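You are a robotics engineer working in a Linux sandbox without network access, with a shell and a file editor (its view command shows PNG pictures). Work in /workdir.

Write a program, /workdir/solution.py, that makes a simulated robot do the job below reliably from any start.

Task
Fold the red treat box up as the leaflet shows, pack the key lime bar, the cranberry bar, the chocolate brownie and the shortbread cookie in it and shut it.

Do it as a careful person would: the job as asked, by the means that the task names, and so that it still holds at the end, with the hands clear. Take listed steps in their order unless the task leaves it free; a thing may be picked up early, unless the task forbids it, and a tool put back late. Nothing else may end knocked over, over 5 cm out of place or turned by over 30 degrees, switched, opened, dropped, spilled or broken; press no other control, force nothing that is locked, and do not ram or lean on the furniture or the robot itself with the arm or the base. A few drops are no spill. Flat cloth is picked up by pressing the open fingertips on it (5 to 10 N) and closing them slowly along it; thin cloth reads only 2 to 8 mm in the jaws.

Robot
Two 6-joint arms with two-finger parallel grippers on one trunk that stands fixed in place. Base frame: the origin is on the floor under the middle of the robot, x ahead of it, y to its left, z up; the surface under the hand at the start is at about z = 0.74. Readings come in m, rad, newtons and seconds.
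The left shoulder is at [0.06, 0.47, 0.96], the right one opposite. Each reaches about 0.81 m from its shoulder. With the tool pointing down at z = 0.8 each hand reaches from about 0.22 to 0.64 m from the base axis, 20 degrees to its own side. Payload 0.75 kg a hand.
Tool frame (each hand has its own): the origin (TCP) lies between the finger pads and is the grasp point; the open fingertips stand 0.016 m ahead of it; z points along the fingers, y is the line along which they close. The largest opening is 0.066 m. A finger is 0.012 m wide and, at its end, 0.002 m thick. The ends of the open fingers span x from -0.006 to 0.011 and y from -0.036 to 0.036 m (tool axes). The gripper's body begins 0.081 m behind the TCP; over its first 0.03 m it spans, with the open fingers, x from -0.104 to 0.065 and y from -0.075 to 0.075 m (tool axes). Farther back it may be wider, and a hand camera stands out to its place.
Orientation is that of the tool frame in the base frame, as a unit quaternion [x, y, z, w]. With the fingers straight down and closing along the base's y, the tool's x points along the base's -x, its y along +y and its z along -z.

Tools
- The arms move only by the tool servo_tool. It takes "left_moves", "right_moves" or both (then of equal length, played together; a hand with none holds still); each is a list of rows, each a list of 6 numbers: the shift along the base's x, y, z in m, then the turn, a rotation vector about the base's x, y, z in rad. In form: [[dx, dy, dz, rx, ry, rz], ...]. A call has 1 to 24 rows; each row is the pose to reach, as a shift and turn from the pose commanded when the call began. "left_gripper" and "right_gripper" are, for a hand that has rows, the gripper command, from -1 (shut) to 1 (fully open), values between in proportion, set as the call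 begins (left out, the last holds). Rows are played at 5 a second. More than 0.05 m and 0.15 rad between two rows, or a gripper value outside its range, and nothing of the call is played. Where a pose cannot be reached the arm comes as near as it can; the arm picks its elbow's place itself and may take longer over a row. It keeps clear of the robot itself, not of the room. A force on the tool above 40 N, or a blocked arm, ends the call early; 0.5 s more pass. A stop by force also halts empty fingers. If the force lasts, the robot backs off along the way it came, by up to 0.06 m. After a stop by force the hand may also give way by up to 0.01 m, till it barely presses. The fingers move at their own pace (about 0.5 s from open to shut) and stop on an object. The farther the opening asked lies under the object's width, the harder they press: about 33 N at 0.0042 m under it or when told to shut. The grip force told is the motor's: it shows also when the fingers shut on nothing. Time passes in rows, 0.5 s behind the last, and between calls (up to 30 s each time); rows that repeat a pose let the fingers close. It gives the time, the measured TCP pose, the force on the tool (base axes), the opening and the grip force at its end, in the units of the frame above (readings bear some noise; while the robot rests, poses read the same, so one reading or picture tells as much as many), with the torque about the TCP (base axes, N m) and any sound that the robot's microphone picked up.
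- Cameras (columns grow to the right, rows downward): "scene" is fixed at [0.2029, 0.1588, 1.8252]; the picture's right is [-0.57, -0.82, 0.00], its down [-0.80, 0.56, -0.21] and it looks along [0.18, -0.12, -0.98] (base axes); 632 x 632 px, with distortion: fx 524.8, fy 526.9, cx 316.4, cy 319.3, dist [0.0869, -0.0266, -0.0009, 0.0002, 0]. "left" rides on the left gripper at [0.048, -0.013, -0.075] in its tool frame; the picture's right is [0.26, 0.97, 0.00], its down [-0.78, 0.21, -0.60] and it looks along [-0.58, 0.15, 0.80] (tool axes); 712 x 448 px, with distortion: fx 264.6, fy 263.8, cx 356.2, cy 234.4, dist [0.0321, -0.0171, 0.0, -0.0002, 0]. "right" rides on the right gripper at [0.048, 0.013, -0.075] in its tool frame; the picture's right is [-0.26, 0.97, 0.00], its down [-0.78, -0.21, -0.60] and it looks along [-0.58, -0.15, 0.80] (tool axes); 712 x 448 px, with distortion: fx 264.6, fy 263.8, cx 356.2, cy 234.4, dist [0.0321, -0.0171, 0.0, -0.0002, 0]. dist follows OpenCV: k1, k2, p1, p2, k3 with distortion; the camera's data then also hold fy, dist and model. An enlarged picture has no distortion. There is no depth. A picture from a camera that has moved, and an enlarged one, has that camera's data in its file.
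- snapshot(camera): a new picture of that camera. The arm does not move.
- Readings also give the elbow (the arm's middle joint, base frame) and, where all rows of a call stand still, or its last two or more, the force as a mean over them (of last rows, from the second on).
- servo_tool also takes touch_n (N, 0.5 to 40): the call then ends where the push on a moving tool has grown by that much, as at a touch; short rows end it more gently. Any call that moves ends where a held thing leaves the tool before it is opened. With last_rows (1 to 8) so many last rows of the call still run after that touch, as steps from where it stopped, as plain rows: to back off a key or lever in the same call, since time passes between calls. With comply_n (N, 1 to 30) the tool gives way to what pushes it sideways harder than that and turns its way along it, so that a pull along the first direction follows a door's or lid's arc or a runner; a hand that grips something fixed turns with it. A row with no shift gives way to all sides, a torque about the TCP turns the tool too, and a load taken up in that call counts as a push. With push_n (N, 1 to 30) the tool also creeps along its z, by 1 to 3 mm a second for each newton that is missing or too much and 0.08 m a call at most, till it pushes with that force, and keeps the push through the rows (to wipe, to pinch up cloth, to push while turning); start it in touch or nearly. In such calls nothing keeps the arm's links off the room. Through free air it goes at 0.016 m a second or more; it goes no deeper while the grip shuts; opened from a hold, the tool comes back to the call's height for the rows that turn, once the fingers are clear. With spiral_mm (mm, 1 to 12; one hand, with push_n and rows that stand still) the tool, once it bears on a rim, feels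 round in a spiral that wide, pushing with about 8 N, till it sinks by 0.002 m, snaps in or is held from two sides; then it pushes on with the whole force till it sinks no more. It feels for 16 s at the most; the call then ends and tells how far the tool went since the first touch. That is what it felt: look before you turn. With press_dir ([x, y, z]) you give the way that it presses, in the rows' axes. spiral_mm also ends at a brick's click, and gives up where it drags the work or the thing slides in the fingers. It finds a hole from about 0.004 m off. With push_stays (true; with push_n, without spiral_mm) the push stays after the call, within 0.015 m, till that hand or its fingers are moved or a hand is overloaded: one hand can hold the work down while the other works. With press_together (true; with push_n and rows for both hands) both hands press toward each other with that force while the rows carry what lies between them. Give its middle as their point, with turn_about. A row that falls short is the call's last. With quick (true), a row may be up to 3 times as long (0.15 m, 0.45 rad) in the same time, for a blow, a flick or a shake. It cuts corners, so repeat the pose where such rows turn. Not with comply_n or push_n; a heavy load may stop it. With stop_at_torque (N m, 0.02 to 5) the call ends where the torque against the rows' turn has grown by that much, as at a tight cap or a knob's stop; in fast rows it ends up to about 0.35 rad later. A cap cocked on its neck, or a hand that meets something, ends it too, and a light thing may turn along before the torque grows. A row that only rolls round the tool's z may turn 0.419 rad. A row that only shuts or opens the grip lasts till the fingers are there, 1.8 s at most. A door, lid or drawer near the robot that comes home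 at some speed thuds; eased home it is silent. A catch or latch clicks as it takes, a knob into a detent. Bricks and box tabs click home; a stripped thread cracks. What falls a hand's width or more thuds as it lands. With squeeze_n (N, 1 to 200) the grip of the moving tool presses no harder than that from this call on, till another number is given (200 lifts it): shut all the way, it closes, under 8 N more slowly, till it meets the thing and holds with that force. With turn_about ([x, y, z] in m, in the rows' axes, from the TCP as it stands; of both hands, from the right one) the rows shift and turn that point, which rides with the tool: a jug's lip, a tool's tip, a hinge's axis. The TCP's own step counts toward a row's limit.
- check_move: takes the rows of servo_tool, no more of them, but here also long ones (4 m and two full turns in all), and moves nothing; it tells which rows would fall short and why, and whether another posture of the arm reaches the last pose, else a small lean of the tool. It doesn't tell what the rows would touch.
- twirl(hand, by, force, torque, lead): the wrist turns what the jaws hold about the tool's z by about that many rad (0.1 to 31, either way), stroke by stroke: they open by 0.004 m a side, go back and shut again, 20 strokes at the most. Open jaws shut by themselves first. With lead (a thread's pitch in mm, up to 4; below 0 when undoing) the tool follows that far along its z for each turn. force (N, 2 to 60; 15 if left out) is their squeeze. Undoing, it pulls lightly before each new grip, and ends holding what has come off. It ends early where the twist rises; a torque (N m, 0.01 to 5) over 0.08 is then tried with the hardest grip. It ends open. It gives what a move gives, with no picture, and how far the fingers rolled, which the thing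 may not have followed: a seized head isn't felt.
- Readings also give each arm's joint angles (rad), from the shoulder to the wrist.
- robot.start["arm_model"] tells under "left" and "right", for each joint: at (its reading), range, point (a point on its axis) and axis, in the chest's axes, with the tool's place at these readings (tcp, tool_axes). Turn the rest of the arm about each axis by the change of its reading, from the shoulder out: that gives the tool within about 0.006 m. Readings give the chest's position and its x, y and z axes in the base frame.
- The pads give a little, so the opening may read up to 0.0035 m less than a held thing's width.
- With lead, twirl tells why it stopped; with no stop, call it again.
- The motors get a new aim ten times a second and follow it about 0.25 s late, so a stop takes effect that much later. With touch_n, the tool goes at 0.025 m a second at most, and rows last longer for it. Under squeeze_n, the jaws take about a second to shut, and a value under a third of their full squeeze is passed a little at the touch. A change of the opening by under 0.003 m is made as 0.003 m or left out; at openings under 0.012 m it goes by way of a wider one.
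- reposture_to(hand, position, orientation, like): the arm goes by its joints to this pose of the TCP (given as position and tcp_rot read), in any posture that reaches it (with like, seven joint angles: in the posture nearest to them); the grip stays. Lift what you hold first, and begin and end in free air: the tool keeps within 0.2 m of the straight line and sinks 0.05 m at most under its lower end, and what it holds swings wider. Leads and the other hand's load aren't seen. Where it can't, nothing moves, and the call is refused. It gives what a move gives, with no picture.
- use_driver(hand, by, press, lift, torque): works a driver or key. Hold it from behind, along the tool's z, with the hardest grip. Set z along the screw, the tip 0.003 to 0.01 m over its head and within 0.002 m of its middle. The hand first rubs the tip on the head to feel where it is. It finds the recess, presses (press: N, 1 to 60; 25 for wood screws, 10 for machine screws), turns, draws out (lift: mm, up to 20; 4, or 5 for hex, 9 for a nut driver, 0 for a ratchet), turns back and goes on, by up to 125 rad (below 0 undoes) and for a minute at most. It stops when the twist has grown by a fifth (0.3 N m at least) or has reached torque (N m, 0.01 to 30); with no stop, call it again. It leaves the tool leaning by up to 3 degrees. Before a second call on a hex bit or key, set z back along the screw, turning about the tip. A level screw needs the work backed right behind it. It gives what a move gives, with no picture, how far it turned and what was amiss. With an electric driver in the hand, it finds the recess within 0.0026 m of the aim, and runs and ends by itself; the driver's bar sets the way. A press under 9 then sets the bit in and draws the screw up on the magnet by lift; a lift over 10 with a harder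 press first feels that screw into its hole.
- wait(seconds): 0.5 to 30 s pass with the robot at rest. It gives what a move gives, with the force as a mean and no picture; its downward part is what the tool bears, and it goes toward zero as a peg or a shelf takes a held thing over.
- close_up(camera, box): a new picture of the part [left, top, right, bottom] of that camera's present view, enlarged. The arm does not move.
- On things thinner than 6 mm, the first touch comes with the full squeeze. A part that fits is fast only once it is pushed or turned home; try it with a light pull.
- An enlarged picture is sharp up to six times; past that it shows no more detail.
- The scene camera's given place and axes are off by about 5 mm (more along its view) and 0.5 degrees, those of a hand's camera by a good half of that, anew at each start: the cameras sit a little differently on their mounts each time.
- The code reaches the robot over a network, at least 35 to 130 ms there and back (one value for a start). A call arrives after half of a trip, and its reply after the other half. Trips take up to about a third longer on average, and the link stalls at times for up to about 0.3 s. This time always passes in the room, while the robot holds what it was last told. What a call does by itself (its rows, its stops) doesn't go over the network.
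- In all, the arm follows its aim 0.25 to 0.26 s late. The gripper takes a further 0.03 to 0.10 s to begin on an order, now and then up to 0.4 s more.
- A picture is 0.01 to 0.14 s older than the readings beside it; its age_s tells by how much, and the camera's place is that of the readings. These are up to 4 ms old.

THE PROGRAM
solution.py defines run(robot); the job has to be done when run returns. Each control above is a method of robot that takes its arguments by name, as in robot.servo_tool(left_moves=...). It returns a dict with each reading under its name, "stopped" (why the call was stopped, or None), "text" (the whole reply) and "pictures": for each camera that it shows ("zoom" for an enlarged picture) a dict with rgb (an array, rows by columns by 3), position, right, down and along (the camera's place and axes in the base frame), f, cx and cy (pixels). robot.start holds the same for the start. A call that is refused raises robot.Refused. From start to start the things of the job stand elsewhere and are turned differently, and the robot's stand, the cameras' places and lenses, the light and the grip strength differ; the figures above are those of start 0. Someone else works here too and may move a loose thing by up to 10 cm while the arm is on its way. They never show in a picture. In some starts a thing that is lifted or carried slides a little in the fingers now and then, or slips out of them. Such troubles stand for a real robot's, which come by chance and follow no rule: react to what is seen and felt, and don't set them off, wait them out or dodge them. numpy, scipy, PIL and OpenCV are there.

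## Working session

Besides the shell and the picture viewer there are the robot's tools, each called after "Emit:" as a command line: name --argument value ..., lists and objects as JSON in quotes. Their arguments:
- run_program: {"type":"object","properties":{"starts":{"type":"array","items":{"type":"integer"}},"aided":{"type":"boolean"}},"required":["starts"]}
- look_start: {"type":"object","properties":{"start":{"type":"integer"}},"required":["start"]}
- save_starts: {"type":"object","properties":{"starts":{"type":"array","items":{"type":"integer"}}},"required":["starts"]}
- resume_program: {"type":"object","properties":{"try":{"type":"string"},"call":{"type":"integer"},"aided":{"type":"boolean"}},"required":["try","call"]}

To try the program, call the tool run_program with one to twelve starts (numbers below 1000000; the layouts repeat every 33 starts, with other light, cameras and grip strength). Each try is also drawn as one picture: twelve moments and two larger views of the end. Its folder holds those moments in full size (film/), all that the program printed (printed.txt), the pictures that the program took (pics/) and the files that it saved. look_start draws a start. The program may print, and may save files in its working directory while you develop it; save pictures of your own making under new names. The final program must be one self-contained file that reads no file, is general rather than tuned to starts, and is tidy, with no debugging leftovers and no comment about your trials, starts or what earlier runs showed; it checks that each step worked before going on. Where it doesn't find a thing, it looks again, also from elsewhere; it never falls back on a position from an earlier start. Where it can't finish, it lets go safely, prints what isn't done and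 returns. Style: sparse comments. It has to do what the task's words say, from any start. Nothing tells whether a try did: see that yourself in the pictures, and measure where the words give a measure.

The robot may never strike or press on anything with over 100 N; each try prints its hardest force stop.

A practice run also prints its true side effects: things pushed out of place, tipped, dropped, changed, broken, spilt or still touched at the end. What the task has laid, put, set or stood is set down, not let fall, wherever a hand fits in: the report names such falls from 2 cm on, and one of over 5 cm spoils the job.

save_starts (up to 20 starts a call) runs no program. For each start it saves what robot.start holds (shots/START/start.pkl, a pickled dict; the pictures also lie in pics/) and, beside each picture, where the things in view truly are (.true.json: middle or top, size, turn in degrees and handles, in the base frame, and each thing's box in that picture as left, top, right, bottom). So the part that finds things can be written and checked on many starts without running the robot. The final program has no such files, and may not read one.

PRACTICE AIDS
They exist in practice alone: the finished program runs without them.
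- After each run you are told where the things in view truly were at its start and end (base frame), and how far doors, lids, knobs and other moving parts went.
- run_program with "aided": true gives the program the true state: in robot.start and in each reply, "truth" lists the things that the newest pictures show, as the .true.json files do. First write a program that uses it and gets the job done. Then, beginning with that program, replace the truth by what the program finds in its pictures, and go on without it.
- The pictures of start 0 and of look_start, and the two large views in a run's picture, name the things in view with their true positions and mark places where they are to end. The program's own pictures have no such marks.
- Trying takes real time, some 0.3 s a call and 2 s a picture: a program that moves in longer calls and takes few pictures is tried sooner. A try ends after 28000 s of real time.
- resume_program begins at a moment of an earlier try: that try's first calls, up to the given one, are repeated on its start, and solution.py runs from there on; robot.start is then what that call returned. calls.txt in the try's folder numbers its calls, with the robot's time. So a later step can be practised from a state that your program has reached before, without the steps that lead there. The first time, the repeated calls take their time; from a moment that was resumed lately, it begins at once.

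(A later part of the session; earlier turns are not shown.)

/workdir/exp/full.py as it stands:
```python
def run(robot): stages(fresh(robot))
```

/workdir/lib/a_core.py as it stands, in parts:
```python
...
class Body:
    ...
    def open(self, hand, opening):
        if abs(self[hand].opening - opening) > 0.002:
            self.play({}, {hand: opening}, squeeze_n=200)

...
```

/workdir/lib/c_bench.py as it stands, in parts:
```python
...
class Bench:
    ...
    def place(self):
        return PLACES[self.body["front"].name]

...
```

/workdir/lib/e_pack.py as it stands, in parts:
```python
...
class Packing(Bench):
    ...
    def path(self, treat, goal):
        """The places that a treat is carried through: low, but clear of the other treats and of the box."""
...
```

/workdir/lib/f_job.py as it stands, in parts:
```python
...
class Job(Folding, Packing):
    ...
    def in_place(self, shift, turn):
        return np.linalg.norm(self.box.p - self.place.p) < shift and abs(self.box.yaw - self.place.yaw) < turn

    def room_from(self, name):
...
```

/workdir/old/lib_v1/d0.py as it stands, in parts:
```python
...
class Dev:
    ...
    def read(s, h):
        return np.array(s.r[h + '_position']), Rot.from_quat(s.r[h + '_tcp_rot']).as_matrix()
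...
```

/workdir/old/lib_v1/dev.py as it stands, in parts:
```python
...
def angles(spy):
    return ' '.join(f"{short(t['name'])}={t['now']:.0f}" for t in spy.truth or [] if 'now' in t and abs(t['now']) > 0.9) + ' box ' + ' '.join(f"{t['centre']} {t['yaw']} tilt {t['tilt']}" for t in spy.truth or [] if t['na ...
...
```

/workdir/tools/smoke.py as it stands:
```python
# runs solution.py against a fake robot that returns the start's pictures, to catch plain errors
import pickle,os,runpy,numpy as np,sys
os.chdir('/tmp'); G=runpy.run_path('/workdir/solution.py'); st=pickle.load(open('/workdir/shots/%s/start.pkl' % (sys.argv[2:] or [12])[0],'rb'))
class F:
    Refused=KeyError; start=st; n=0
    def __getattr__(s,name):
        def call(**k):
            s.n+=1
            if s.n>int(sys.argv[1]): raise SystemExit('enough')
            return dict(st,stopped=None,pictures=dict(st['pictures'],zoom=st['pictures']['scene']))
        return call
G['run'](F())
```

```bash
cd /workdir && python3 - <<'E'
import sys; sys.path.insert(0,'tools')
p='lib/f_job.py'; s=open(p).read()
old='''        return np.linalg.norm(self.box.p - self.place.p) < shift and abs(self.box.yaw - self.place.yaw) < turn
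'''
new='''        """Once the back wall stands, the box is slid under one finger, which cannot turn it."""
        square = self.box.angles["back"] or abs(self.box.yaw - self.place.yaw) < turn
        return square and np.linalg.norm(self.box.p - self.place.p) < shift
'''
assert old in s
open(p,'w').write(s.replace(old,new))
E
grep -n "def yaw" -A4 lib/b_see.py; cat lib/b_see.py; cat lib/b_treat.py
```

```text
72:    def yaw(self):
73-        return np.arctan2(self.R[1, 0], self.R[0, 0]) % (2 * np.pi)
74-
75-    def at(self, x, y, z=0):
76-        return self.p + self.R @ [x, y, z] / 1000


# ---------------------------------------------------------------- the box and its pictures

TABLE, TABLE_WIDTH, CARD = 0.74, 0.96, 0.003
SIDES = {1: "near", -1: "far"}


def panel_table():
    """Name: parent, outward direction and distance of the crease, and outline on the flat blank (mm)."""
    def whole(half):
        return half + [(-x, y) for x, y in half[::-1]]

    panels = {
        "floor": (None, (0, 0), 0, whole([(86.5, -81.5), (86.5, 81.5)])),
        "front": ("floor", (0, -1), 81.5, whole([(86.5, -81.5), (86.5, -129.6)])),
        "top": ("front", (0, -1), 129.6, whole([(83.5, -129.6), (83.1, -136.4)])),
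        "inner": ("top", (0, -1), 136.4, whole([(83.1, -136.4), (80.3, -181.3), (65.8, -181.3), (62.4, -184.4),
                                               (32.4, -184.4), (29.3, -181.3)])),
        "back": ("floor", (0, 1), 81.5, whole([(86.1, 81.5), (86.1, 129.5)])),
        "lid": ("back", (0, 1), 129.5, whole([(82.6, 129.5), (82.6, 282.7)])),
        "flap": ("lid", (0, 1), 282.7, whole([(76.6, 282.7), (64.8, 321.3)]))}
    for s, side in SIDES.items():
        for name, parent, way, crease, outline in (
                ("side", "floor", (s, 0), 86.5, [(86.5, -78.1), (133.7, -78.1), (133.7, 78.1), (86.5, 78.1)]),
                ("front ear", side + " side", (0, -1), 78.1,
                 [(89.5, -78.1), (131.7, -78.1), (131.7, -117.5), (121.6, -137.1), (89.5, -137.1)]),
                ("back ear", side + " side", (0, 1), 78.1,
                 [(89.5, 78.1), (131.9, 78.1), (131.9, 112.3), (121.7, 132.7), (89.5, 132.7)]),
                ("wing", "lid", (s, 0), 81.9, [(82.6, 135.6), (89.5, 137.3), (97, 142), (105.6, 151.3), (113.5, 163.3),
                                               (121.3, 179), (121.3, 259), (82.6, 275.3)])):
            panels[f"{side} {name}"] = (parent, way, crease, [(s * x, y) for x, y in outline])
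    return {name: (parent, np.array([*way, 0.0]), crease / 1000, np.array(outline) / 1000)
            for name, (parent, way, crease, outline) in panels.items()}


PANELS = panel_table()
NAMES = list(PANELS)


def label_map():
    labels = np.full((2400, 1200), -1, np.int16)
    for i, (_, _, _, outline) in enumerate(PANELS.values()):
        cv2.fillPoly(labels, [np.round((outline + [0.15, 0.25]) * 4000).astype(np.int32)], i)
    return labels


def edge_samples():
    """Points on the panels' edges, the edges' directions, and the panels' numbers."""
    rows = []
    for i, (_, _, _, outline) in enumerate(PANELS.values()):
        for a, b in zip(outline, np.roll(outline, 1, 0)):
            length = np.linalg.norm(b - a)
            for part in np.arange(0.003, length - 0.0025, 0.004) / length:
                rows += [[*(a + (b - a) * part), z, *unit(b - a), 0, i] for z in (0, CARD)]
    rows = np.array(rows)
    return rows[:, :3], rows[:, 3:6], rows[:, 6].astype(int)


LABELS = label_map()
EDGE_POINTS, EDGE_WAYS, EDGE_PANELS = edge_samples()


class Box:
    """Place of the floor's middle, its axes and the creases' angles.
    x points to the near side and y to the lid, so the axes are left-handed if the lid lies to the left."""

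    def __init__(self, p, R, angles=None):
        self.p, self.R, self.angles = np.array(p, float), R, dict.fromkeys(NAMES, 0.0) | (angles or {})

    @property
    def yaw(self):
        return np.arctan2(self.R[1, 0], self.R[0, 0]) % (2 * np.pi)

    def at(self, x, y, z=0):
        return self.p + self.R @ [x, y, z] / 1000

    def way(self, x, y, z=0):
        return self.R @ np.array([x, y, z], float)

    def local(self, p):
        return (p - self.p) @ self.R * 1000

    def tool(self, lean_x, lean_y, camera):
        """Tool axes with the fingers slanted along x and y (degrees), and the hand's camera on that side."""
        fingers = self.way(*np.tan(np.radians([lean_x, lean_y])), -1)
        return frame(fingers, cross(fingers, self.way(*camera)))

    def folded(self, angles):
        return Box(self.p, self.R, self.angles | angles)

    def frames(self):
        """For each panel: its turn and shift from the flat blank, and its crease's axis and a point on it."""
        frames = {"floor": (self.R, self.p, None, None)}
        for name, (parent, way, crease, _) in list(PANELS.items())[1:]:
            R, t = frames[parent][:2]
            axis, pivot = cross(way, UP), way * crease + UP * CARD / 2
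            turn = rot(axis * np.radians(self.angles[name]))
            frames[name] = (R @ turn, t + R @ (pivot - turn @ pivot), cross(R @ way, R[:, 2]), t + R @ pivot)
        return frames

    def slabs(self):
        """For each panel, the corners of its two faces."""
        return [np.vstack([np.c_[outline, np.full(len(outline), z)] for z in (0, CARD)]) @ R.T + t
                for (R, t, _, _), (_, _, _, outline) in zip(self.frames().values(), PANELS.values())]

    def cloud(self):
        """Points all over the card."""
        labels = LABELS[::20, ::20]
        return np.vstack([(np.argwhere(labels == i)[:, ::-1] * 0.005 - [0.15, 0.25]) @ R[:, :2].T + t
                          for i, (R, t, _, _) in enumerate(self.frames().values())])

    def hits(self, origin, rays):
        """For each ray, the number of the first panel that it meets (or -1), and how many ray lengths away."""
        first, reach = np.full(len(rays), -1), np.full(len(rays), np.inf)
        for i, (R, t, _, _) in enumerate(self.frames().values()):
            start, ways = (origin - t) @ R, rays @ R
            for z in (0, CARD / 2, CARD):
                s = (z - start[2]) / (ways[:, 2] + 1e-12)
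                cell = np.clip(np.round((start[:2] + s[:, None] * ways[:, :2] + [0.15, 0.25]) * 4000), 0, [1199, 2399])
                met = (LABELS[cell[:, 1].astype(int), cell[:, 0].astype(int)] == i) & (s > 0) & (s < reach)
                first[met], reach[met] = i, s[met]
        return first, reach


def redness(rgb):
    """About 0.75 on the red card, and about 0.1 on wood and on all that is grey."""
    logs = np.log(rgb + 6.0)
    return logs[..., 0] - 1.5 * logs[..., 1] + 0.5 * logs[..., 2]


def backdrop(rgb):
    """Where the colour is too warm or too bright to be the robot's."""
    return (np.log((rgb[..., 0] + 6) / (rgb[..., 2] + 6)) > 0.25) | (rgb.mean(-1) > 90)


def card_votes(rgb):
    """1 on the card, -1 beside it, and 0 where the robot may hide it."""
    return np.where(redness(rgb) > 0.42, 1, -1.0 * backdrop(rgb)).astype(np.float32)


def painted(shape, hulls):
    """A picture that is 1 within the convex hull of each set of pixels."""
    mask = np.zeros(shape, np.uint8)
    for pixels in hulls:
        cv2.fillConvexPoly(mask, cv2.convexHull(np.round(pixels * 16).astype(np.int32)), 1, shift=4)
    return mask.astype(np.float32)


class View:
    """A picture and its camera."""

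    def __init__(self, picture):
        self.picture = picture
        self.R = orthonormal(np.column_stack([picture[k] for k in ("right", "down", "along")]))
        self.p = np.array(picture["position"], float)
        self.rgb = cv2.GaussianBlur(picture["rgb"].astype(np.float32), (0, 0), 0.8)
        self.votes = card_votes(self.rgb)

    def project(self, points):
        """Pixels of points; far outside the picture for those behind the camera."""
        local, lens = (np.asarray(points) - self.p) @ self.R, self.picture
        x, y = np.moveaxis(local[..., :2] / np.maximum(local[..., 2:], 1e-4), -1, 0)
        k1, k2, p1, p2 = lens.get("dist", [0] * 4)[:4]
        r2 = np.minimum(x * x + y * y, 2.8 if lens["f"] < 400 else 1.2)
        gain = 1 + k1 * r2 + k2 * r2 * r2
        x, y = x * gain + 2 * p1 * x * y + p2 * (r2 + 2 * x * x), y * gain + p1 * (r2 + 2 * y * y) + 2 * p2 * x * y
        pixels = np.stack([lens["f"] * x + lens["cx"], lens.get("fy", lens["f"]) * y + lens["cy"]], -1)
        return np.where(local[..., 2:] > 0.01, np.clip(pixels, -9999, 9999), -9999)

    def shows(self, pixels, margin=3):
        return np.all((pixels > margin) & (pixels < np.array(self.rgb.shape[1::-1]) - margin - 1), -1)

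    def colours(self, pixels):
        return cv2.remap(self.rgb, *np.moveaxis(pixels.astype(np.float32), -1, 0), cv2.INTER_LINEAR)

    def silhouette(self, box):
        hulls = [self.project(corners) for corners in box.slabs()]
        return painted(self.votes.shape, [pixels for pixels in hulls if abs(pixels).max() < 2000])

    @cached_property
    def seams(self):
        """Thin lines across the red, as the card's cut edges make them."""
        red = np.clip(redness(cv2.GaussianBlur(self.picture["rgb"].astype(np.float32), (0, 0), 0.6)), 0.1, 0.8)
        return np.clip(cv2.morphologyEx(red, cv2.MORPH_BLACKHAT, np.ones((5, 5))) - 0.05, 0, 0.15).astype(np.float32)

    def seam(self, box, name):
        """How clearly the picture shows the upper cut edges of this panel."""
        R, t = box.frames()[name][:2]
        points = (EDGE_POINTS[EDGE_PANELS == NAMES.index(name)][::2] + UP * CARD / 2) @ R.T + t
        points = points[(points[:, 2] > TABLE + 0.03) & (abs(box.local(points)[:, 0]) < 80)]
        seams = cv2.remap(self.seams, self.project([self.p, *points])[None].astype(np.float32), None, cv2.INTER_LINEAR)
        return seams.sum()

    def outline_misfit(self, box, reach):
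        """Points of the box's silhouette with their outward normals, panels, pixels a metre,
        and how many pixels farther out the picture shows the edge (nan where it shows none)."""
        frames = list(box.frames().values())
        R, t = (np.array([f[k] for f in frames])[EDGE_PANELS] for k in (0, 1))
        points, ways = np.einsum("nij,nj->ni", R, EDGE_POINTS) + t, np.einsum("nij,nj->ni", R, EDGE_WAYS)
        keep = self.shows(self.project(points))
        points, ways, panels = points[keep], ways[keep], EDGE_PANELS[keep]
        rays = points - self.p
        normals = np.cross(rays, ways)
        normals /= np.linalg.norm(normals, axis=1)[:, None] + 1e-12
        wide = np.maximum(np.linalg.norm(rays, axis=1)[:, None] * 4 / self.picture["f"], 0.004)
        free = box.hits(self.p, np.vstack([rays + normals * by for by in (0.0005, wide, -0.0005, -wide)]))[0] < 0
        free = free.reshape(2, 2, -1).all(1)
        keep = free[0] != free[1]
        points, ways, panels, normals = (a[keep] for a in (points, ways, panels, normals * (free[0] * 2 - 1)[:, None]))
        if not len(points):
            return points, normals, panels, np.zeros(0), np.zeros(0)
        pixels = self.project(points)
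        across = (self.project(points + ways * 1e-4) - pixels)[:, ::-1] * [-1, 1]
        across /= np.linalg.norm(across, axis=1)[:, None] + 1e-12
        gains = ((self.project(points + normals * 1e-4) - pixels) * across).sum(1) * 1e4
        across, gains = across * np.sign(gains)[:, None], abs(gains)
        steps = np.arange(-reach - 3, reach + 3.1, 0.5)
        line = pixels[:, None] + steps[:, None] * across[:, None]
        colours = self.colours(line)
        red, signal = redness(colours), colours[..., 0] - 1.35 * colours[..., 1]
        valid = (red[:, :-12] > 0.45) & (red[:, 12:] < 0.4) & (backdrop(colours) & self.shows(line))[:, 12:]
        score = np.where(valid, signal[:, 4:-8] - signal[:, 8:-4], 0) * np.exp(-0.5 * (steps[6:-6] / reach) ** 2)
        best, rows = score.argmax(1), np.arange(len(points))
        near = best[:, None] + 6 + np.arange(-4, 5)
        slopes = np.maximum(signal[rows[:, None], near - 1] - signal[rows[:, None], near + 1], 0) ** 2 + 1e-9
        misfit = (slopes * steps[near]).sum(1) / slopes.sum(1)
        return points, normals, panels, gains, np.where(score[rows, best] > 4, misfit, np.nan)


def robust_step(J, misfit, prior, behind, scale):
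    """Least squares that heeds outliers less and less; gives the step, its information and the inliers."""
    step = np.zeros(len(prior))
    for width in scale * np.array([3, 2, 1.4, 1, 1, 1]):
        weights = 1 / (1 + ((misfit - J @ step) / width) ** 2) ** 2 / scale ** 2
        information = J.T @ (J * weights[:, None]) + np.diag(prior ** -2.0)
        step = np.linalg.solve(information, J.T @ (weights * misfit) + behind / prior ** 2)
    return step, information, abs(misfit - J @ step) < 1.5 * scale


def fit_view(view, box, reaches=(36, 28, 20, 12, 6, 4, 3, 3)):
    """Moves the view's camera till the box's outline fits. Gives the fit's information and its inliers."""
    information, inliers = np.zeros((6, 6)), np.zeros(0)
    for reach in reaches:
        points, normals, _, gains, misfit = view.outline_misfit(box, reach)
        found = np.isfinite(misfit)
        J = -np.hstack([normals, np.cross(points - view.p, normals)])[found] * gains[found, None]
        step, information, inliers = robust_step(J, misfit[found], np.repeat([0.004, 0.03], 3), 0, max(0.6, reach / 5))
        view.p, view.R = view.p + step[:3], rot(step[3:]) @ view.R
    return information, int(inliers.sum())


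def top_view(view, z, xs, ys):
    """The picture as seen from straight above on the plane z, and where that is within the picture."""
    pixels = view.project(np.stack(np.broadcast_arrays(xs[:, None], ys[None, :], z), -1))
    return view.colours(pixels), view.shows(pixels)


def find_box(views, box, turns):
    """The box shifted over the table, and turned by one of these angles, so that it best covers the red in the views.
    Also gives the share of it that was seen."""
    cell, span = 0.005, 100
    xs, ys = np.arange(-0.3, 1.2, cell), np.arange(-0.8, 0.9, cell)
    votes = [card_votes(colours) * seen for colours, seen in (top_view(view, TABLE + CARD, xs, ys) for view in views)]
    best = (-np.inf, None)
    for turn in np.radians(turns):
        probe, scores, area = Box(box.p, rot(UP * turn) @ box.R, box.angles), 0, 0
        for view, vote in zip(views, votes):
            shadows = [view.p + (corners - view.p) * (view.p[2] - TABLE - CARD) / (view.p[2] - corners[:, 2:])
                       for corners in probe.slabs()]
            shape = painted((2 * span + 1,) * 2, [(shadow - box.p)[:, 1::-1] / cell + span for shadow in shadows])
            rim = cv2.dilate(shape, np.ones((7, 7))) - shape
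            scores += cv2.matchTemplate(vote, shape, cv2.TM_CCORR)
            scores -= cv2.matchTemplate(np.maximum(vote, 0), rim, cv2.TM_CCORR)
            area += shape.sum()
        i, j = np.unravel_index(scores.argmax(), scores.shape)
        if scores[i, j] / area > best[0]:
            best = (scores[i, j] / area, Box([xs[i + span], ys[j + span], TABLE], probe.R, box.angles))
    return best[1], best[0]


def mismatch(views, box):
    """The share of the box's silhouette in which the views show something else."""
    masks = [view.silhouette(box) > 0 for view in views]
    return sum((view.votes[mask] < 0).sum() for view, mask in zip(views, masks)) / (1 + sum(map(np.sum, masks)))


def cover(views, box):
    """The pixels within the box's silhouette that show card, less those that show something else."""
    return sum((view.silhouette(box) * view.votes).sum() for view in views)


def gauge(views, box, name, low, high):
    """The angle of this crease that fits the views best; the present one where they cannot tell."""
    return max(range(low, high + 1, 3),
               key=lambda angle: cover(views, box.folded({name: angle})) - abs(angle - box.angles[name]) * 0.6)


def gauge_ear(views, box, name):
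    """The angle at which the views best show a folded ear's cut edges, and how clearly they do."""
    side = PANELS[name][0]
    guesses = [box.folded({name: angle, side: box.angles[side] - lean})
               for angle in range(56, 130, 2) for lean in (0, 2, 4, 6)]
    clarity, angle = max((sum(view.seam(guess, name) for view in views), guess.angles[name]) for guess in guesses)
    return angle, clarity


def fit_box(views, box, creases=(), shift=0.01, turn=0.08, bend=15, reaches=(16, 10, 6, 4, 3, 3)):
    """The box moved on the table, and with these creases bent, so that its outline fits the views.
    Also gives the spread of x, y, yaw and the angles, and the number of inliers."""
    prior, moved = np.array([shift, shift, turn] + [bend] * len(creases), float), np.zeros(3 + len(creases))
    for reach in reaches:
        frames, rows, misfits = box.frames(), [], []
        for view in views:
            points, normals, panels, gains, misfit = view.outline_misfit(box, reach)
            columns = [normals[:, 0], normals[:, 1], np.cross(points - box.p, normals)[:, 2]]
            for name in creases:
                axis, pivot = frames[name][2:]
                columns.append(np.cross(points - pivot, normals) @ axis * np.radians(carried(name)[panels]))
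            found = np.isfinite(misfit)
            rows.append((np.array(columns) * gains).T[found])
            misfits.append(misfit[found])
        step, information, inliers = robust_step(np.vstack(rows), np.concatenate(misfits), prior, -moved,
                                                 max(1.0, reach / 4))
        moved += step
        box = Box(box.p + [*step[:2], 0], rot(UP * step[2]) @ box.R,
                  box.angles | {name: box.angles[name] + by for name, by in zip(creases, step[3:])})
    return box, np.sqrt(np.diag(np.linalg.inv(information))), int(inliers.sum())


def carried(crease):
    """For each panel, 1 if it moves with this crease."""
    def hangs_on(name):
        return name is not None and (name == crease or hangs_on(PANELS[name][0]))

    return np.array([float(hangs_on(name)) for name in NAMES])


# ---------------------------------------------------------------- the treats in pictures

# Colours against the wood's, as the logarithms of red over green, blue over green, and green.
SHADES = {"wood": (0, 0, 0), "card": (0.52, 0.33, -0.46), "grey": (-0.32, 0.44, -0.3), "jam": (0.27, -0.58, 0.02),
          "key lime bar": (-0.37, -0.21, 0.6), "cranberry bar": (0.52, 0.53, -0.68),
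          "chocolate brownie": (-0.05, 0.28, -0.6), "shortbread cookie": (-0.13, 0, 0.39)}
SPREADS = dict.fromkeys(SHADES, (0.07, 0.11, 0.33)) | {"grey": (0.07, 0.11, 1.5), "jam": (0.07, 0.2, 0.33)}
# Length, width, the depth of the coloured layer, and the place in the box (mm).
TREATS = {"key lime bar": (66, 40, 8, (-40, -27)), "cranberry bar": (66, 40, 8, (36, -27)),
          "chocolate brownie": (48, 48, 18, (-36, 43)), "shortbread cookie": (50, 50, 12, (32, 42))}
TALL = 0.018


class Treat:
    """Place of the middle of a treat's foot, and the heading of its length (rad)."""

    def __init__(self, name, p, yaw=0.0):
        self.name, self.p, self.yaw = name, np.array(p, float), yaw
        self.length, self.width, self.layer = np.array(TREATS[name][:3]) / 1000
        self.round = "cookie" in name

    def outline(self, margin=0.0):
        if self.round:
            around = np.arange(0, 360, 15)
            return self.p[:2] + np.c_[cos(around), sin(around)] * (self.width / 2 + margin)
        corners = np.array([[1, 1], [-1, 1], [-1, -1], [1, -1]]) * (np.array([self.length, self.width]) / 2 + margin)
        return self.p[:2] + corners @ rot(UP * self.yaw)[:2, :2].T


def log_colours(rgb):
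    logs = np.log(rgb + 6.0)
    return np.stack([logs[..., 0] - logs[..., 1], logs[..., 2] - logs[..., 1], logs[..., 1]], -1)


def wood_colour(view):
    colours, seen = top_view(view, TABLE, np.arange(0.3, 0.7, 0.005), np.arange(-0.42, 0.5, 0.005))
    logs = log_colours(colours[seen])
    wooden = (abs(logs[:, 0] - 0.28) < 0.15) & (abs(logs[:, 1] + 0.42) < 0.2)
    return np.median(logs[wooden], 0) if wooden.sum() > 50 else np.array([0.29, -0.4, 4.5])


def shares(colours, wood):
    """For each of the shades, how likely each pixel is to be of it."""
    logs = log_colours(colours) - wood
    fits = {name: np.exp(-0.5 * (((logs - shade) / SPREADS[name]) ** 2).sum(-1)) for name, shade in SHADES.items()}
    total = sum(fits.values()) + 0.004
    return {name: (fit / total).astype(np.float32) for name, fit in fits.items()}


def stencil(outline, cell, span):
    """The convex hull of these points around (0, 0) as a picture."""
    mask = np.zeros((2 * span + 1,) * 2, np.uint8)
    hull = cv2.convexHull(np.round((outline[:, ::-1] / cell + span) * 16).astype(np.int32))
    return cv2.fillConvexPoly(mask, hull, 255, cv2.LINE_AA, 4).astype(np.float32) / 255


def match_treat(view, name, box, low, high, z, cell, yaws):
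    """The best match for the treat with its middle between these corners, and its score (up to 1)."""
    span = int(0.065 / cell)
    xs, ys = (np.arange(a / cell - span, b / cell + span) * cell for a, b in zip(low, high))
    colours, seen = top_view(view, z + TALL, xs, ys)
    share, probe = shares(colours, wood_colour(view)), Treat(name, np.zeros(3))
    # Red away from the box is not card.
    pixels = view.project(np.stack(np.broadcast_arrays(xs[:, None], ys[None, :], z + TALL), -1)).astype(np.float32)
    on_box = cv2.remap(cv2.dilate(view.silhouette(box), np.ones((7, 7))), pixels, None, cv2.INTER_NEAREST)
    stray = share["card"] * (on_box == 0)
    share["card"], share["cranberry bar"] = share["card"] - stray, share["cranberry bar"] + stray
    blue = np.log(colours[..., 2] + 6)
    icing = cv2.morphologyEx(blue, cv2.MORPH_TOPHAT, np.ones((int(0.006 / cell) * 2 + 1,) * 2)) > 0.22
    topping = (share["jam"] if probe.round else icing.astype(np.float32)) * seen
    body, ground = share[name] * seen, (share["wood"] + share["card"]) * seen
    votes = np.maximum(body, topping * 0.6) - ground * (1 - topping)
    middle = (np.array(low) + high) / 2
    smear = (view.p[:2] - middle) / (view.p[2] - z) * probe.layer * (cell < 0.002)
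    best = (-np.inf, None)
    for probe.yaw in [0.0] if probe.round else yaws:
        core, inside, outside = (
            stencil(np.vstack([probe.outline(margin), probe.outline(margin) + smear * (margin >= 0)]), cell, span)
            for margin in (-0.016 if probe.round else -0.009, 0, 0.014))
        rim = outside - inside
        sums = [cv2.matchTemplate(image, shape / shape.sum(), cv2.TM_CCORR) for image, shape in (
            (votes, inside), (body, rim), (body, inside), (ground, rim), (topping, core))]
        scores = sums[0] - sums[1] * rim.sum() / inside.sum()
        if cell > 0.002:
            scores *= np.minimum(sums[2] * 2.5, 1) * np.minimum(sums[3] * 2, 1) * np.minimum(0.55 + sums[4] * 3, 1)
        if probe.round:
            # In shadow the cookie is as dark as the wood, but its dot of jam still shows.
            around = cv2.matchTemplate(topping, (inside - core) / (inside - core).sum(), cv2.TM_CCORR)
            scores = np.maximum(scores, 0) * 0.6 + sums[4] - 3 * around
        i, j = np.unravel_index(scores.argmax(), scores.shape)
        if scores[i, j] > best[0]:
            best = (scores[i, j], Treat(name, [xs[i + span], ys[j + span], z], probe.yaw))
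    return best[1], best[0]


def find_treat(view, name, box, near=None, reach=0.14, z=TABLE):
    """The treat in this view, within reach of a place or anywhere on the table, and how sure that is (0 to 1)."""
    low, high = ((0.22, -0.58), (0.86, 0.62)) if near is None else (near[:2] - reach, near[:2] + reach)
    treat, score = match_treat(view, name, box, low, high, z, 0.003, np.radians(np.arange(0, 180, 15)))
    yaws = treat.yaw + np.radians(np.arange(-24, 25, 3))
    return match_treat(view, name, box, treat.p[:2] - 0.016, treat.p[:2] + 0.016, z, 0.001, yaws)[0], score
```

```bash
cd /workdir && ./mk exp/full.py && python3 tools/smoke.py 30 2>&1 | tail -5
```

```text
enough
```

```bash
cd /workdir && ./mk && cp solution.py old/solution_070.py && rm -rf old/lib_070 && cp -r lib old/lib_070 && awk 'length>120' solution.py | wc -l && wc -l solution.py
```

```text
0
1908 solution.py
```

Emit:
run_program --starts '[30,31,32,33,36,39,41,45,46,48,49,51]' --aided false

```text
start 30: the program ran to its end; ended at 1070 s after 580 calls; force stops 0; side effects: none; picture: runs/070_start30/film.png
truly, at the start (base frame, m): red treat box middle [0.452, 0.079, 0.741], turned 148.0 degrees; key lime bar middle [0.556, 0.32, 0.749], turned -115.0 degrees; red treat box inside top [0.452, 0.077, 0.743], turned 148.0 degrees; cranberry bar middle [0.646, 0.33, 0.749], turned 76.0 degrees; chocolate brownie middle [0.41, 0.346, 0.749], turned 56.0 degrees; shortbread cookie middle [0.357, -0.297, 0.749], turned -18.0 degrees; red treat box right front ear middle [0.416, 0.228, 0.741], turned to -0.0 degrees (shut 90.0, open 0.0); red treat box right side middle [0.359, 0.137, 0.741], turned to 0.0 degrees (shut 90.0, open 0.0); red treat box right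 lid wing middle [0.256, -0.046, 0.741], turned to 0.0 degrees (shut 90.0, open 0.0); red treat box front wall middle [0.508, 0.168, 0.741], turned to -0.0 degrees (shut 90.0, open 0.0); red treat box wall top middle [0.523, 0.192, 0.741], turned to -0.0 degrees (shut 90.0, open 0.0); red treat box right back ear middle [0.303, 0.048, 0.741], turned to 0.0 degrees (shut 90.0, open 0.0); red treat box lid middle [0.343, -0.096, 0.741], turned to 0.0 degrees (shut 90.0, open 0.0); red treat box inner wall middle [0.537, 0.214, 0.741], turned to 0.0 degrees (shut 90.0, open 0.0); red treat box back wall middle [0.397, -0.011, 0.741], turned to -0.0 degrees (shut 90.0, open 0.0); red treat box lid flap middle [0.293, -0.178, 0.741], turned to 0.0 degrees (shut 90.0, open 0.0)
truly, at the end (base frame, m): red treat box middle [0.415, 0.09, 0.741], turned -179.0 degrees; key lime bar middle [0.45, 0.115, 0.752], turned -90.0 degrees; red treat box inside top [0.415, 0.088, 0.743], turned -179.0 degrees; cranberry bar middle [0.374, 0.11, 0.752], turned -89.0 degrees; chocolate brownie middle [0.447, 0.044, 0.752], turned 92.0 degrees; shortbread cookie middle [0.379, 0.045, 0.752], turned -17.0 degrees; red treat box wall top middle [0.413, 0.169, 0.789], turned to 94.0 degrees (shut 90.0, open 0.0); red treat box front wall middle [0.413, 0.172, 0.766], turned to 89.4 degrees (shut 90.0, open 0.0); red treat box lid flap middle [0.413, 0.16, 0.77], turned to 87.2 degrees (shut 90.0, open 0.0); red treat box inner wall middle [0.413, 0.165, 0.765], turned to 85.1 degrees (shut 90.0, open 0.0); red treat box right front ear middle [0.356, 0.168, 0.766], turned to 89.6 degrees (shut 90.0, open 0.0); red treat box left front ear middle [0.47, 0.17, 0.765], turned to 89.6 degrees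 (shut 90.0, open 0.0); red treat box lid middle [0.415, 0.083, 0.79], turned to 92.3 degrees (shut 90.0, open 0.0); red treat box right lid wing middle [0.334, 0.085, 0.771], turned to 93.4 degrees (shut 90.0, open 0.0); red treat box right side middle [0.328, 0.089, 0.766], turned to 89.7 degrees (shut 90.0, open 0.0); red treat box left lid wing middle [0.494, 0.088, 0.771], turned to 97.4 degrees (shut 90.0, open 0.0)
truly, parts that move: red treat box right front ear turns from 90 (shut) to 0 (open) degrees: -0 at the start, -51.3 to 151.1 on the way, 89.6 at the end; red treat box right side turns from 90 (shut) to 0 (open) degrees: 0 at the start, 0 to 152.5 on the way, 89.7 at the end; red treat box right lid wing turns from 90 (shut) to 0 (open) degrees: 0 at the start, 0 to 158.6 on the way, 93.4 at the end; red treat box front wall turns from 90 (shut) to 0 (open) degrees: -0 at the start, -0.4 to 90.6 on the way, 89.4 at the end; red treat box wall top turns from 90 (shut) to 0 (open) degrees: -0 at the start, -1.6 to 98.9 on the way, 94 at the end; red treat box right back ear turns from 90 (shut) to 0 (open) degrees: 0 at the start, -51.3 to 156.8 on the way, 90.4 at the end; red treat box lid turns from 90 (shut) to 0 (open) degrees: 0 at the start, -1.3 to 92.3 on the way, 92.3 at the end; red treat box inner wall turns from 90 (shut) to 0 (open) degrees: 0 at the start, 0 to 112.5 on the way, 85.1 at the end
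pack the cranberry bar: stopped in row 20 (left hand): the held thing left the tool; the commanded pose is now the measured one
The box is folded, packed and shut.

start 31: the program ran to its end; ended at 1009 s after 531 calls; force stops 0; side effects: none; picture: runs/070_start31/film.png
truly, at the start (base frame, m): red treat box middle [0.456, 0.08, 0.741], turned 176.0 degrees; key lime bar middle [0.365, 0.328, 0.749], turned -133.0 degrees; red treat box inside top [0.456, 0.078, 0.743], turned 176.0 degrees; cranberry bar middle [0.366, 0.422, 0.749], turned -92.0 degrees; chocolate brownie middle [0.589, 0.309, 0.749], turned -104.0 degrees; shortbread cookie middle [0.488, -0.322, 0.749], turned 116.0 degrees; red treat box right back ear middle [0.338, -0.017, 0.741], turned to 0.0 degrees (shut 90.0, open 0.0); red treat box right lid wing middle [0.34, -0.121, 0.741], turned to 0.0 degrees (shut 90.0, open 0.0); red treat box back wall middle [0.448, -0.026, 0.741], turned to -0.0 degrees (shut 90.0, open 0.0); red treat box lid middle [0.44, -0.126, 0.741], turned to 0.0 degrees (shut 90.0, open 0.0); red treat box right side middle [0.346, 0.088, 0.741], turned to 0.0 degrees (shut 90.0, open 0.0); red treat box lid flap middle [0.433, -0.222, 0.741], turned to 0.0 degrees (shut 90.0, open 0.0); red treat box left back ear middle [0.558, -0.034, 0.741], turned to 0.0 degrees (shut 90.0, open 0.0); red treat box inner wall middle [0.468, 0.239, 0.741], turned to 0.0 degrees (shut 90.0, open 0.0); red treat box left lid wing middle [0.54, -0.137, 0.741], turned to 0.0 degrees (shut 90.0, open 0.0); flashlight battery middle [0.545, 0.662, 0.889], turned -90.0 degrees
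truly, at the end (base frame, m): red treat box middle [0.424, 0.094, 0.741], turned 177.0 degrees; key lime bar middle [0.462, 0.12, 0.752], turned 85.0 degrees; red treat box inside top [0.424, 0.093, 0.743], turned 177.0 degrees; cranberry bar middle [0.386, 0.12, 0.752], turned -93.0 degrees; chocolate brownie middle [0.455, 0.045, 0.752], turned -93.0 degrees; shortbread cookie middle [0.386, 0.054, 0.752], turned 115.0 degrees; red treat box wall top middle [0.428, 0.173, 0.789], turned to 94.1 degrees (shut 90.0, open 0.0); red treat box front wall middle [0.428, 0.176, 0.766], turned to 89.4 degrees (shut 90.0, open 0.0); red treat box right front ear middle [0.37, 0.175, 0.766], turned to 89.6 degrees (shut 90.0, open 0.0); red treat box lid flap middle [0.427, 0.165, 0.77], turned to 87.0 degrees (shut 90.0, open 0.0); red treat box inner wall middle [0.428, 0.169, 0.765], turned to 85.1 degrees (shut 90.0, open 0.0); red treat box left front ear middle [0.485, 0.17, 0.766], turned to 89.6 degrees (shut 90.0, open 0.0); red treat box lid middle [0.424, 0.087, 0.789], turned to 92.6 degrees (shut 90.0, open 0.0); red treat box right lid wing middle [0.343, 0.094, 0.771], turned to 93.7 degrees (shut 90.0, open 0.0); red treat box right side middle [0.338, 0.098, 0.766], turned to 89.7 degrees (shut 90.0, open 0.0); red treat box left lid wing middle [0.504, 0.087, 0.771], turned to 95.7 degrees (shut 90.0, open 0.0)
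truly, parts that move: red treat box right back ear turns from 90 (shut) to 0 (open) degrees: 0 at the start, -29.6 to 156.4 on the way, 90.2 at the end; red treat box right lid wing turns from 90 (shut) to 0 (open) degrees: 0 at the start, 0 to 159.8 on the way, 93.7 at the end; red treat box back wall turns from 90 (shut) to 0 (open) degrees: -0 at the start, -0.5 to 90.5 on the way, 87.4 at the end; red treat box lid turns from 90 (shut) to 0 (open) degrees: 0 at the start, -1.2 to 92.6 on the way, 92.6 at the end; red treat box right side turns from 90 (shut) to 0 (open) degrees: 0 at the start, 0 to 147.1 on the way, 89.7 at the end; red treat box lid flap turns from 90 (shut) to 0 (open) degrees: 0 at the start, 0 to 122.7 on the way, 87 at the end; red treat box left back ear turns from 90 (shut) to 0 (open) degrees: 0 at the start, -51.9 to 152.9 on the way, 89.9 at the end; red treat box inner wall turns from 90 (shut) to 0 (open) degrees: 0 at the start, 0 to 109.3 on the way, 85.1 at the end
The box is folded, packed and shut.

start 32: the program ran to its end; ended at 991 s after 517 calls; force stops 0; side effects: none; picture: runs/070_start32/film.png
truly, at the start (base frame, m): red treat box middle [0.481, 0.057, 0.741], turned 171.0 degrees; key lime bar middle [0.368, 0.307, 0.749], turned -124.0 degrees; red treat box inside top [0.481, 0.055, 0.743], turned 171.0 degrees; cranberry bar middle [0.584, 0.31, 0.749], turned -164.0 degrees; chocolate brownie middle [0.457, 0.342, 0.749], turned 149.0 degrees; shortbread cookie middle [0.513, -0.376, 0.749], turned 165.0 degrees; red treat box right front ear middle [0.389, 0.18, 0.741], turned to -0.0 degrees (shut 90.0, open 0.0); red treat box inner wall middle [0.506, 0.215, 0.741],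 turned to 0.0 degrees (shut 90.0, open 0.0); red treat box wall top middle [0.502, 0.188, 0.741], turned to -0.0 degrees (shut 90.0, open 0.0); red treat box right back ear middle [0.355, -0.03, 0.741], turned to 0.0 degrees (shut 90.0, open 0.0); red treat box front wall middle [0.497, 0.161, 0.741], turned to -0.0 degrees (shut 90.0, open 0.0); red treat box right lid wing middle [0.349, -0.134, 0.741], turned to 0.0 degrees (shut 90.0, open 0.0); red treat box right side middle [0.372, 0.074, 0.741], turned to 0.0 degrees (shut 90.0, open 0.0); flashlight battery middle [0.546, 0.58, 0.889], turned -90.0 degrees; red treat box back wall middle [0.464, -0.048, 0.741], turned to -0.0 degrees (shut 90.0, open 0.0); red treat box lid middle [0.448, -0.147, 0.741], turned to 0.0 degrees (shut 90.0, open 0.0)
truly, at the end (base frame, m): red treat box middle [0.412, 0.097, 0.741], turned -177.0 degrees; key lime bar middle [0.446, 0.123, 0.752], turned 90.0 degrees; red treat box inside top [0.412, 0.095, 0.743], turned -177.0 degrees; cranberry bar middle [0.371, 0.123, 0.752], turned -89.0 degrees; red treat box wall top middle [0.408, 0.175, 0.789], turned to 94.9 degrees (shut 90.0, open 0.0); red treat box front wall middle [0.408, 0.179, 0.766], turned to 89.4 degrees (shut 90.0, open 0.0); red treat box lid flap middle [0.409, 0.167, 0.772], turned to 87.7 degrees (shut 90.0, open 0.0); red treat box inner wall middle [0.408, 0.171, 0.765], turned to 84.3 degrees (shut 90.0, open 0.0); red treat box right front ear middle [0.351, 0.172, 0.766], turned to 89.6 degrees (shut 90.0, open 0.0); red treat box left front ear middle [0.466, 0.178, 0.766], turned to 89.6 degrees (shut 90.0, open 0.0); red treat box lid middle [0.413, 0.09, 0.791], turned to 91.8 degrees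 (shut 90.0, open 0.0); red treat box right lid wing middle [0.332, 0.089, 0.772], turned to 94.0 degrees (shut 90.0, open 0.0); red treat box left lid wing middle [0.493, 0.097, 0.772], turned to 94.4 degrees (shut 90.0, open 0.0); red treat box right side middle [0.326, 0.092, 0.766], turned to 89.8 degrees (shut 90.0, open 0.0); red treat box left side middle [0.499, 0.101, 0.766], turned to 89.8 degrees (shut 90.0, open 0.0); red treat box back wall middle [0.417, 0.014, 0.766], turned to 87.3 degrees (shut 90.0, open 0.0)
truly, parts that move: red treat box right front ear turns from 90 (shut) to 0 (open) degrees: -0 at the start, -31.8 to 152.1 on the way, 89.6 at the end; red treat box inner wall turns from 90 (shut) to 0 (open) degrees: 0 at the start, 0 to 110.2 on the way, 84.3 at the end; red treat box wall top turns from 90 (shut) to 0 (open) degrees: -0 at the start, -2.9 to 98.3 on the way, 94.9 at the end; red treat box right back ear turns from 90 (shut) to 0 (open) degrees: 0 at the start, -31.7 to 154.7 on the way, 89.6 at the end; red treat box front wall turns from 90 (shut) to 0 (open) degrees: -0 at the start, -1.1 to 90.6 on the way, 89.4 at the end; red treat box right lid wing turns from 90 (shut) to 0 (open) degrees: 0 at the start, 0 to 161.5 on the way, 94 at the end; red treat box right side turns from 90 (shut) to 0 (open) degrees: 0 at the start, 0 to 147.6 on the way, 89.8 at the end; red treat box back wall turns from 90 (shut) to 0 (open) degrees: -0 at the start, -0.6 to 90.5 on the way, 87.3 at the end
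The box is folded, packed and shut.

start 33: the program ran to its end; ended at 1021 s after 547 calls; force stops 0; side effects: none; picture: runs/070_start33/film.png
truly, at the start (base frame, m): red treat box middle [0.443, 0.096, 0.741], turned 146.0 degrees; key lime bar middle [0.417, 0.365, 0.749], turned 121.0 degrees; red treat box inside top [0.442, 0.095, 0.743], turned 146.0 degrees; cranberry bar middle [0.524, 0.394, 0.749], turned 125.0 degrees; chocolate brownie middle [0.644, 0.373, 0.749], turned 21.0 degrees; shortbread cookie middle [0.35, -0.414, 0.749], turned 43.0 degrees; red treat box right front ear middle [0.413, 0.247, 0.741], turned to -0.0 degrees (shut 90.0, open 0.0); red treat box right lid wing middle [0.242, -0.02, 0.741], turned to 0.0 degrees (shut 90.0, open 0.0); flashlight battery middle [0.546, 0.58, 0.889], turned -90.0 degrees; red treat box lid middle [0.326, -0.074, 0.741], turned to -0.0 degrees (shut 90.0, open 0.0); red treat box inner wall middle [0.533, 0.228, 0.741], turned to 0.0 degrees (shut 90.0, open 0.0); red treat box wall top middle [0.518, 0.206, 0.741], turned to -0.0 degrees (shut 90.0, open 0.0); red treat box front wall middle [0.503, 0.183, 0.741], turned to -0.0 degrees (shut 90.0, open 0.0); red treat box right back ear middle [0.292, 0.072, 0.741], turned to 0.0 degrees (shut 90.0, open 0.0); red treat box back wall middle [0.383, 0.009, 0.741], turned to -0.0 degrees (shut 90.0, open 0.0); red treat box right side middle [0.352, 0.158, 0.741], turned to 0.0 degrees (shut 90.0, open 0.0)
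truly, at the end (base frame, m): red treat box middle [0.411, 0.108, 0.741], turned -178.0 degrees; key lime bar middle [0.449, 0.137, 0.752], turned 90.0 degrees; cranberry bar middle [0.37, 0.132, 0.752], turned 92.0 degrees; chocolate brownie middle [0.446, 0.068, 0.752], turned 92.0 degrees; shortbread cookie middle [0.379, 0.065, 0.752], turned 165.0 degrees; red treat box wall top middle [0.409, 0.187, 0.789], turned to 94.1 degrees (shut 90.0, open 0.0); red treat box front wall middle [0.409, 0.19, 0.766], turned to 89.4 degrees (shut 90.0, open 0.0); red treat box lid flap middle [0.409, 0.179, 0.771], turned to 87.4 degrees (shut 90.0, open 0.0); red treat box inner wall middle [0.409, 0.183, 0.765], turned to 85.1 degrees (shut 90.0, open 0.0); red treat box right front ear middle [0.351, 0.185, 0.766], turned to 89.6 degrees (shut 90.0, open 0.0); red treat box left front ear middle [0.465, 0.189, 0.765], turned to 89.6 degrees (shut 90.0, open 0.0); red treat box lid middle [0.412, 0.101, 0.79], turned to 92.1 degrees (shut 90.0, open 0.0); flashlight battery middle [0.546, 0.58, 0.889], turned -90.0 degrees; red treat box right lid wing middle [0.331, 0.102, 0.772], turned to 93.6 degrees (shut 90.0, open 0.0); red treat box right side middle [0.325, 0.105, 0.766], turned to 89.7 degrees (shut 90.0, open 0.0); red treat box left lid wing middle [0.492, 0.107, 0.772], turned to 96.1 degrees (shut 90.0, open 0.0)
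truly, parts that move: red treat box right front ear turns from 90 (shut) to 0 (open) degrees: -0 at the start, -48.5 to 152.5 on the way, 89.6 at the end; red treat box right lid wing turns from 90 (shut) to 0 (open) degrees: 0 at the start, 0 to 163.8 on the way, 93.6 at the end; red treat box lid turns from 90 (shut) to 0 (open) degrees: -0 at the start, -1.2 to 92.1 on the way, 92.1 at the end; red treat box inner wall turns from 90 (shut) to 0 (open) degrees: 0 at the start, 0 to 108.6 on the way, 85.1 at the end; red treat box wall top turns from 90 (shut) to 0 (open) degrees: -0 at the start, -4.4 to 98.1 on the way, 94.1 at the end; red treat box front wall turns from 90 (shut) to 0 (open) degrees: -0 at the start, -2.3 to 90.6 on the way, 89.4 at the end; red treat box right back ear turns from 90 (shut) to 0 (open) degrees: 0 at the start, -48.5 to 156 on the way, 90.4 at the end; red treat box back wall turns from 90 (shut) to 0 (open) degrees: -0 at the start, -1.2 to 90.6 on the way, 87.4 at the end
The box is folded, packed and shut.

start 36: the program ran to its end; ended at 979 s after 518 calls; force stops 0; side effects: none; picture: runs/070_start36/film.png
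truly, at the start (base frame, m): red treat box middle [0.505, 0.157, 0.741], turned 173.0 degrees; key lime bar middle [0.346, 0.375, 0.749], turned -109.0 degrees; red treat box inside top [0.505, 0.155, 0.743], turned 173.0 degrees; cranberry bar middle [0.614, 0.514, 0.749], turned -165.0 degrees; chocolate brownie middle [0.404, 0.469, 0.749], turned -91.0 degrees; shortbread cookie middle [0.399, -0.293, 0.749], turned 171.0 degrees; red treat box right back ear middle [0.383, 0.066, 0.741], turned to 0.0 degrees (shut 90.0, open 0.0); red treat box right lid wing middle [0.38, -0.039, 0.741], turned to 0.0 degrees (shut 90.0, open 0.0); red treat box right side middle [0.395, 0.17, 0.741], turned to 0.0 degrees (shut 90.0, open 0.0); red treat box back wall middle [0.492, 0.052, 0.741], turned to -0.0 degrees (shut 90.0, open 0.0); red treat box lid middle [0.48, -0.048, 0.741], turned to 0.0 degrees (shut 90.0, open 0.0); red treat box right front ear middle [0.408, 0.277, 0.741], turned to -0.0 degrees (shut 90.0, open 0.0); red treat box lid flap middle [0.469, -0.143, 0.741], turned to 0.0 degrees (shut 90.0, open 0.0); red treat box inner wall middle [0.524, 0.316, 0.741], turned to 0.0 degrees (shut 90.0, open 0.0); red treat box wall top middle [0.521, 0.289, 0.741], turned to -0.0 degrees (shut 90.0, open 0.0); red treat box left lid wing middle [0.579, -0.063, 0.741], turned to 0.0 degrees (shut 90.0, open 0.0)
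truly, at the end (base frame, m): red treat box middle [0.415, 0.097, 0.741], turned -175.0 degrees; key lime bar middle [0.448, 0.132, 0.752], turned -86.0 degrees; red treat box inside top [0.415, 0.095, 0.743], turned -175.0 degrees; cranberry bar middle [0.372, 0.121, 0.752], turned 93.0 degrees; chocolate brownie middle [0.449, 0.062, 0.752], turned -85.0 degrees; shortbread cookie middle [0.382, 0.051, 0.752], turned -64.0 degrees; red treat box wall top middle [0.408, 0.175, 0.789], turned to 94.8 degrees (shut 90.0, open 0.0); red treat box front wall middle [0.407, 0.178, 0.766], turned to 89.4 degrees (shut 90.0, open 0.0); red treat box lid flap middle [0.408, 0.167, 0.771], turned to 87.4 degrees (shut 90.0, open 0.0); red treat box inner wall middle [0.408, 0.171, 0.765], turned to 84.3 degrees (shut 90.0, open 0.0); red treat box left front ear middle [0.464, 0.18, 0.765], turned to 89.6 degrees (shut 90.0, open 0.0); red treat box right front ear middle [0.35, 0.17, 0.766], turned to 89.6 degrees (shut 90.0, open 0.0); red treat box lid middle [0.415, 0.09, 0.79], turned to 92.2 degrees (shut 90.0, open 0.0); red treat box left lid wing middle [0.495, 0.1, 0.772], turned to 94.2 degrees (shut 90.0, open 0.0); red treat box right lid wing middle [0.334, 0.086, 0.772], turned to 93.2 degrees (shut 90.0, open 0.0); red treat box left side middle [0.5, 0.105, 0.766], turned to 91.1 degrees (shut 90.0, open 0.0)
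truly, parts that move: red treat box right back ear turns from 90 (shut) to 0 (open) degrees: 0 at the start, -56.5 to 157.2 on the way, 90.1 at the end; red treat box right lid wing turns from 90 (shut) to 0 (open) degrees: 0 at the start, 0 to 160.3 on the way, 93.2 at the end; red treat box right side turns from 90 (shut) to 0 (open) degrees: 0 at the start, 0 to 154 on the way, 89.8 at the end; red treat box back wall turns from 90 (shut) to 0 (open) degrees: -0 at the start, -1.1 to 90.5 on the way, 87.4 at the end; red treat box lid turns from 90 (shut) to 0 (open) degrees: 0 at the start, -1.2 to 92.2 on the way, 92.2 at the end; red treat box right front ear turns from 90 (shut) to 0 (open) degrees: -0 at the start, -56.6 to 148.8 on the way, 89.6 at the end; red treat box lid flap turns from 90 (shut) to 0 (open) degrees: 0 at the start, 0 to 122.4 on the way, 87.4 at the end; red treat box inner wall turns from 90 (shut) to 0 (open) degrees: 0 at the start, 0 to 110.7 on the way, 84.3 at the end
fold the far wing up: the right hand cannot reach [ 0.546 -0.139  0.765]
The box is folded, packed and shut.

start 39: the program ran to its end; ended at 995 s after 525 calls; force stops 0; side effects: none; picture: runs/070_start39/film.png
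truly, at the start (base frame, m): red treat box middle [0.409, 0.115, 0.741], turned 166.0 degrees; key lime bar middle [0.358, 0.38, 0.749], turned -28.0 degrees; red treat box inside top [0.408, 0.114, 0.743], turned 166.0 degrees; cranberry bar middle [0.621, 0.351, 0.749], turned -22.0 degrees; chocolate brownie middle [0.525, 0.341, 0.749], turned -155.0 degrees; shortbread cookie middle [0.569, -0.24, 0.749], turned -74.0 degrees; red treat box right front ear middle [0.328, 0.247, 0.741], turned to -0.0 degrees (shut 90.0, open 0.0); red treat box right lid wing middle [0.26, -0.063, 0.741], turned to 0.0 degrees (shut 90.0, open 0.0); red treat box right back ear middle [0.276, 0.04, 0.741], turned to 0.0 degrees (shut 90.0, open 0.0); red treat box inner wall middle [0.448, 0.271, 0.741], turned to 0.0 degrees (shut 90.0, open 0.0); red treat box wall top middle [0.441, 0.244, 0.741], turned to -0.0 degrees (shut 90.0, open 0.0); red treat box lid middle [0.358, -0.085, 0.741], turned to 0.0 degrees (shut 90.0, open 0.0); red treat box front wall middle [0.435, 0.218, 0.741], turned to -0.0 degrees (shut 90.0, open 0.0); red treat box back wall middle [0.383, 0.013, 0.741], turned to -0.0 degrees (shut 90.0, open 0.0); red treat box right side middle [0.302, 0.142, 0.741], turned to 0.0 degrees (shut 90.0, open 0.0); red treat box lid flap middle [0.335, -0.178, 0.741], turned to 0.0 degrees (shut 90.0, open 0.0)
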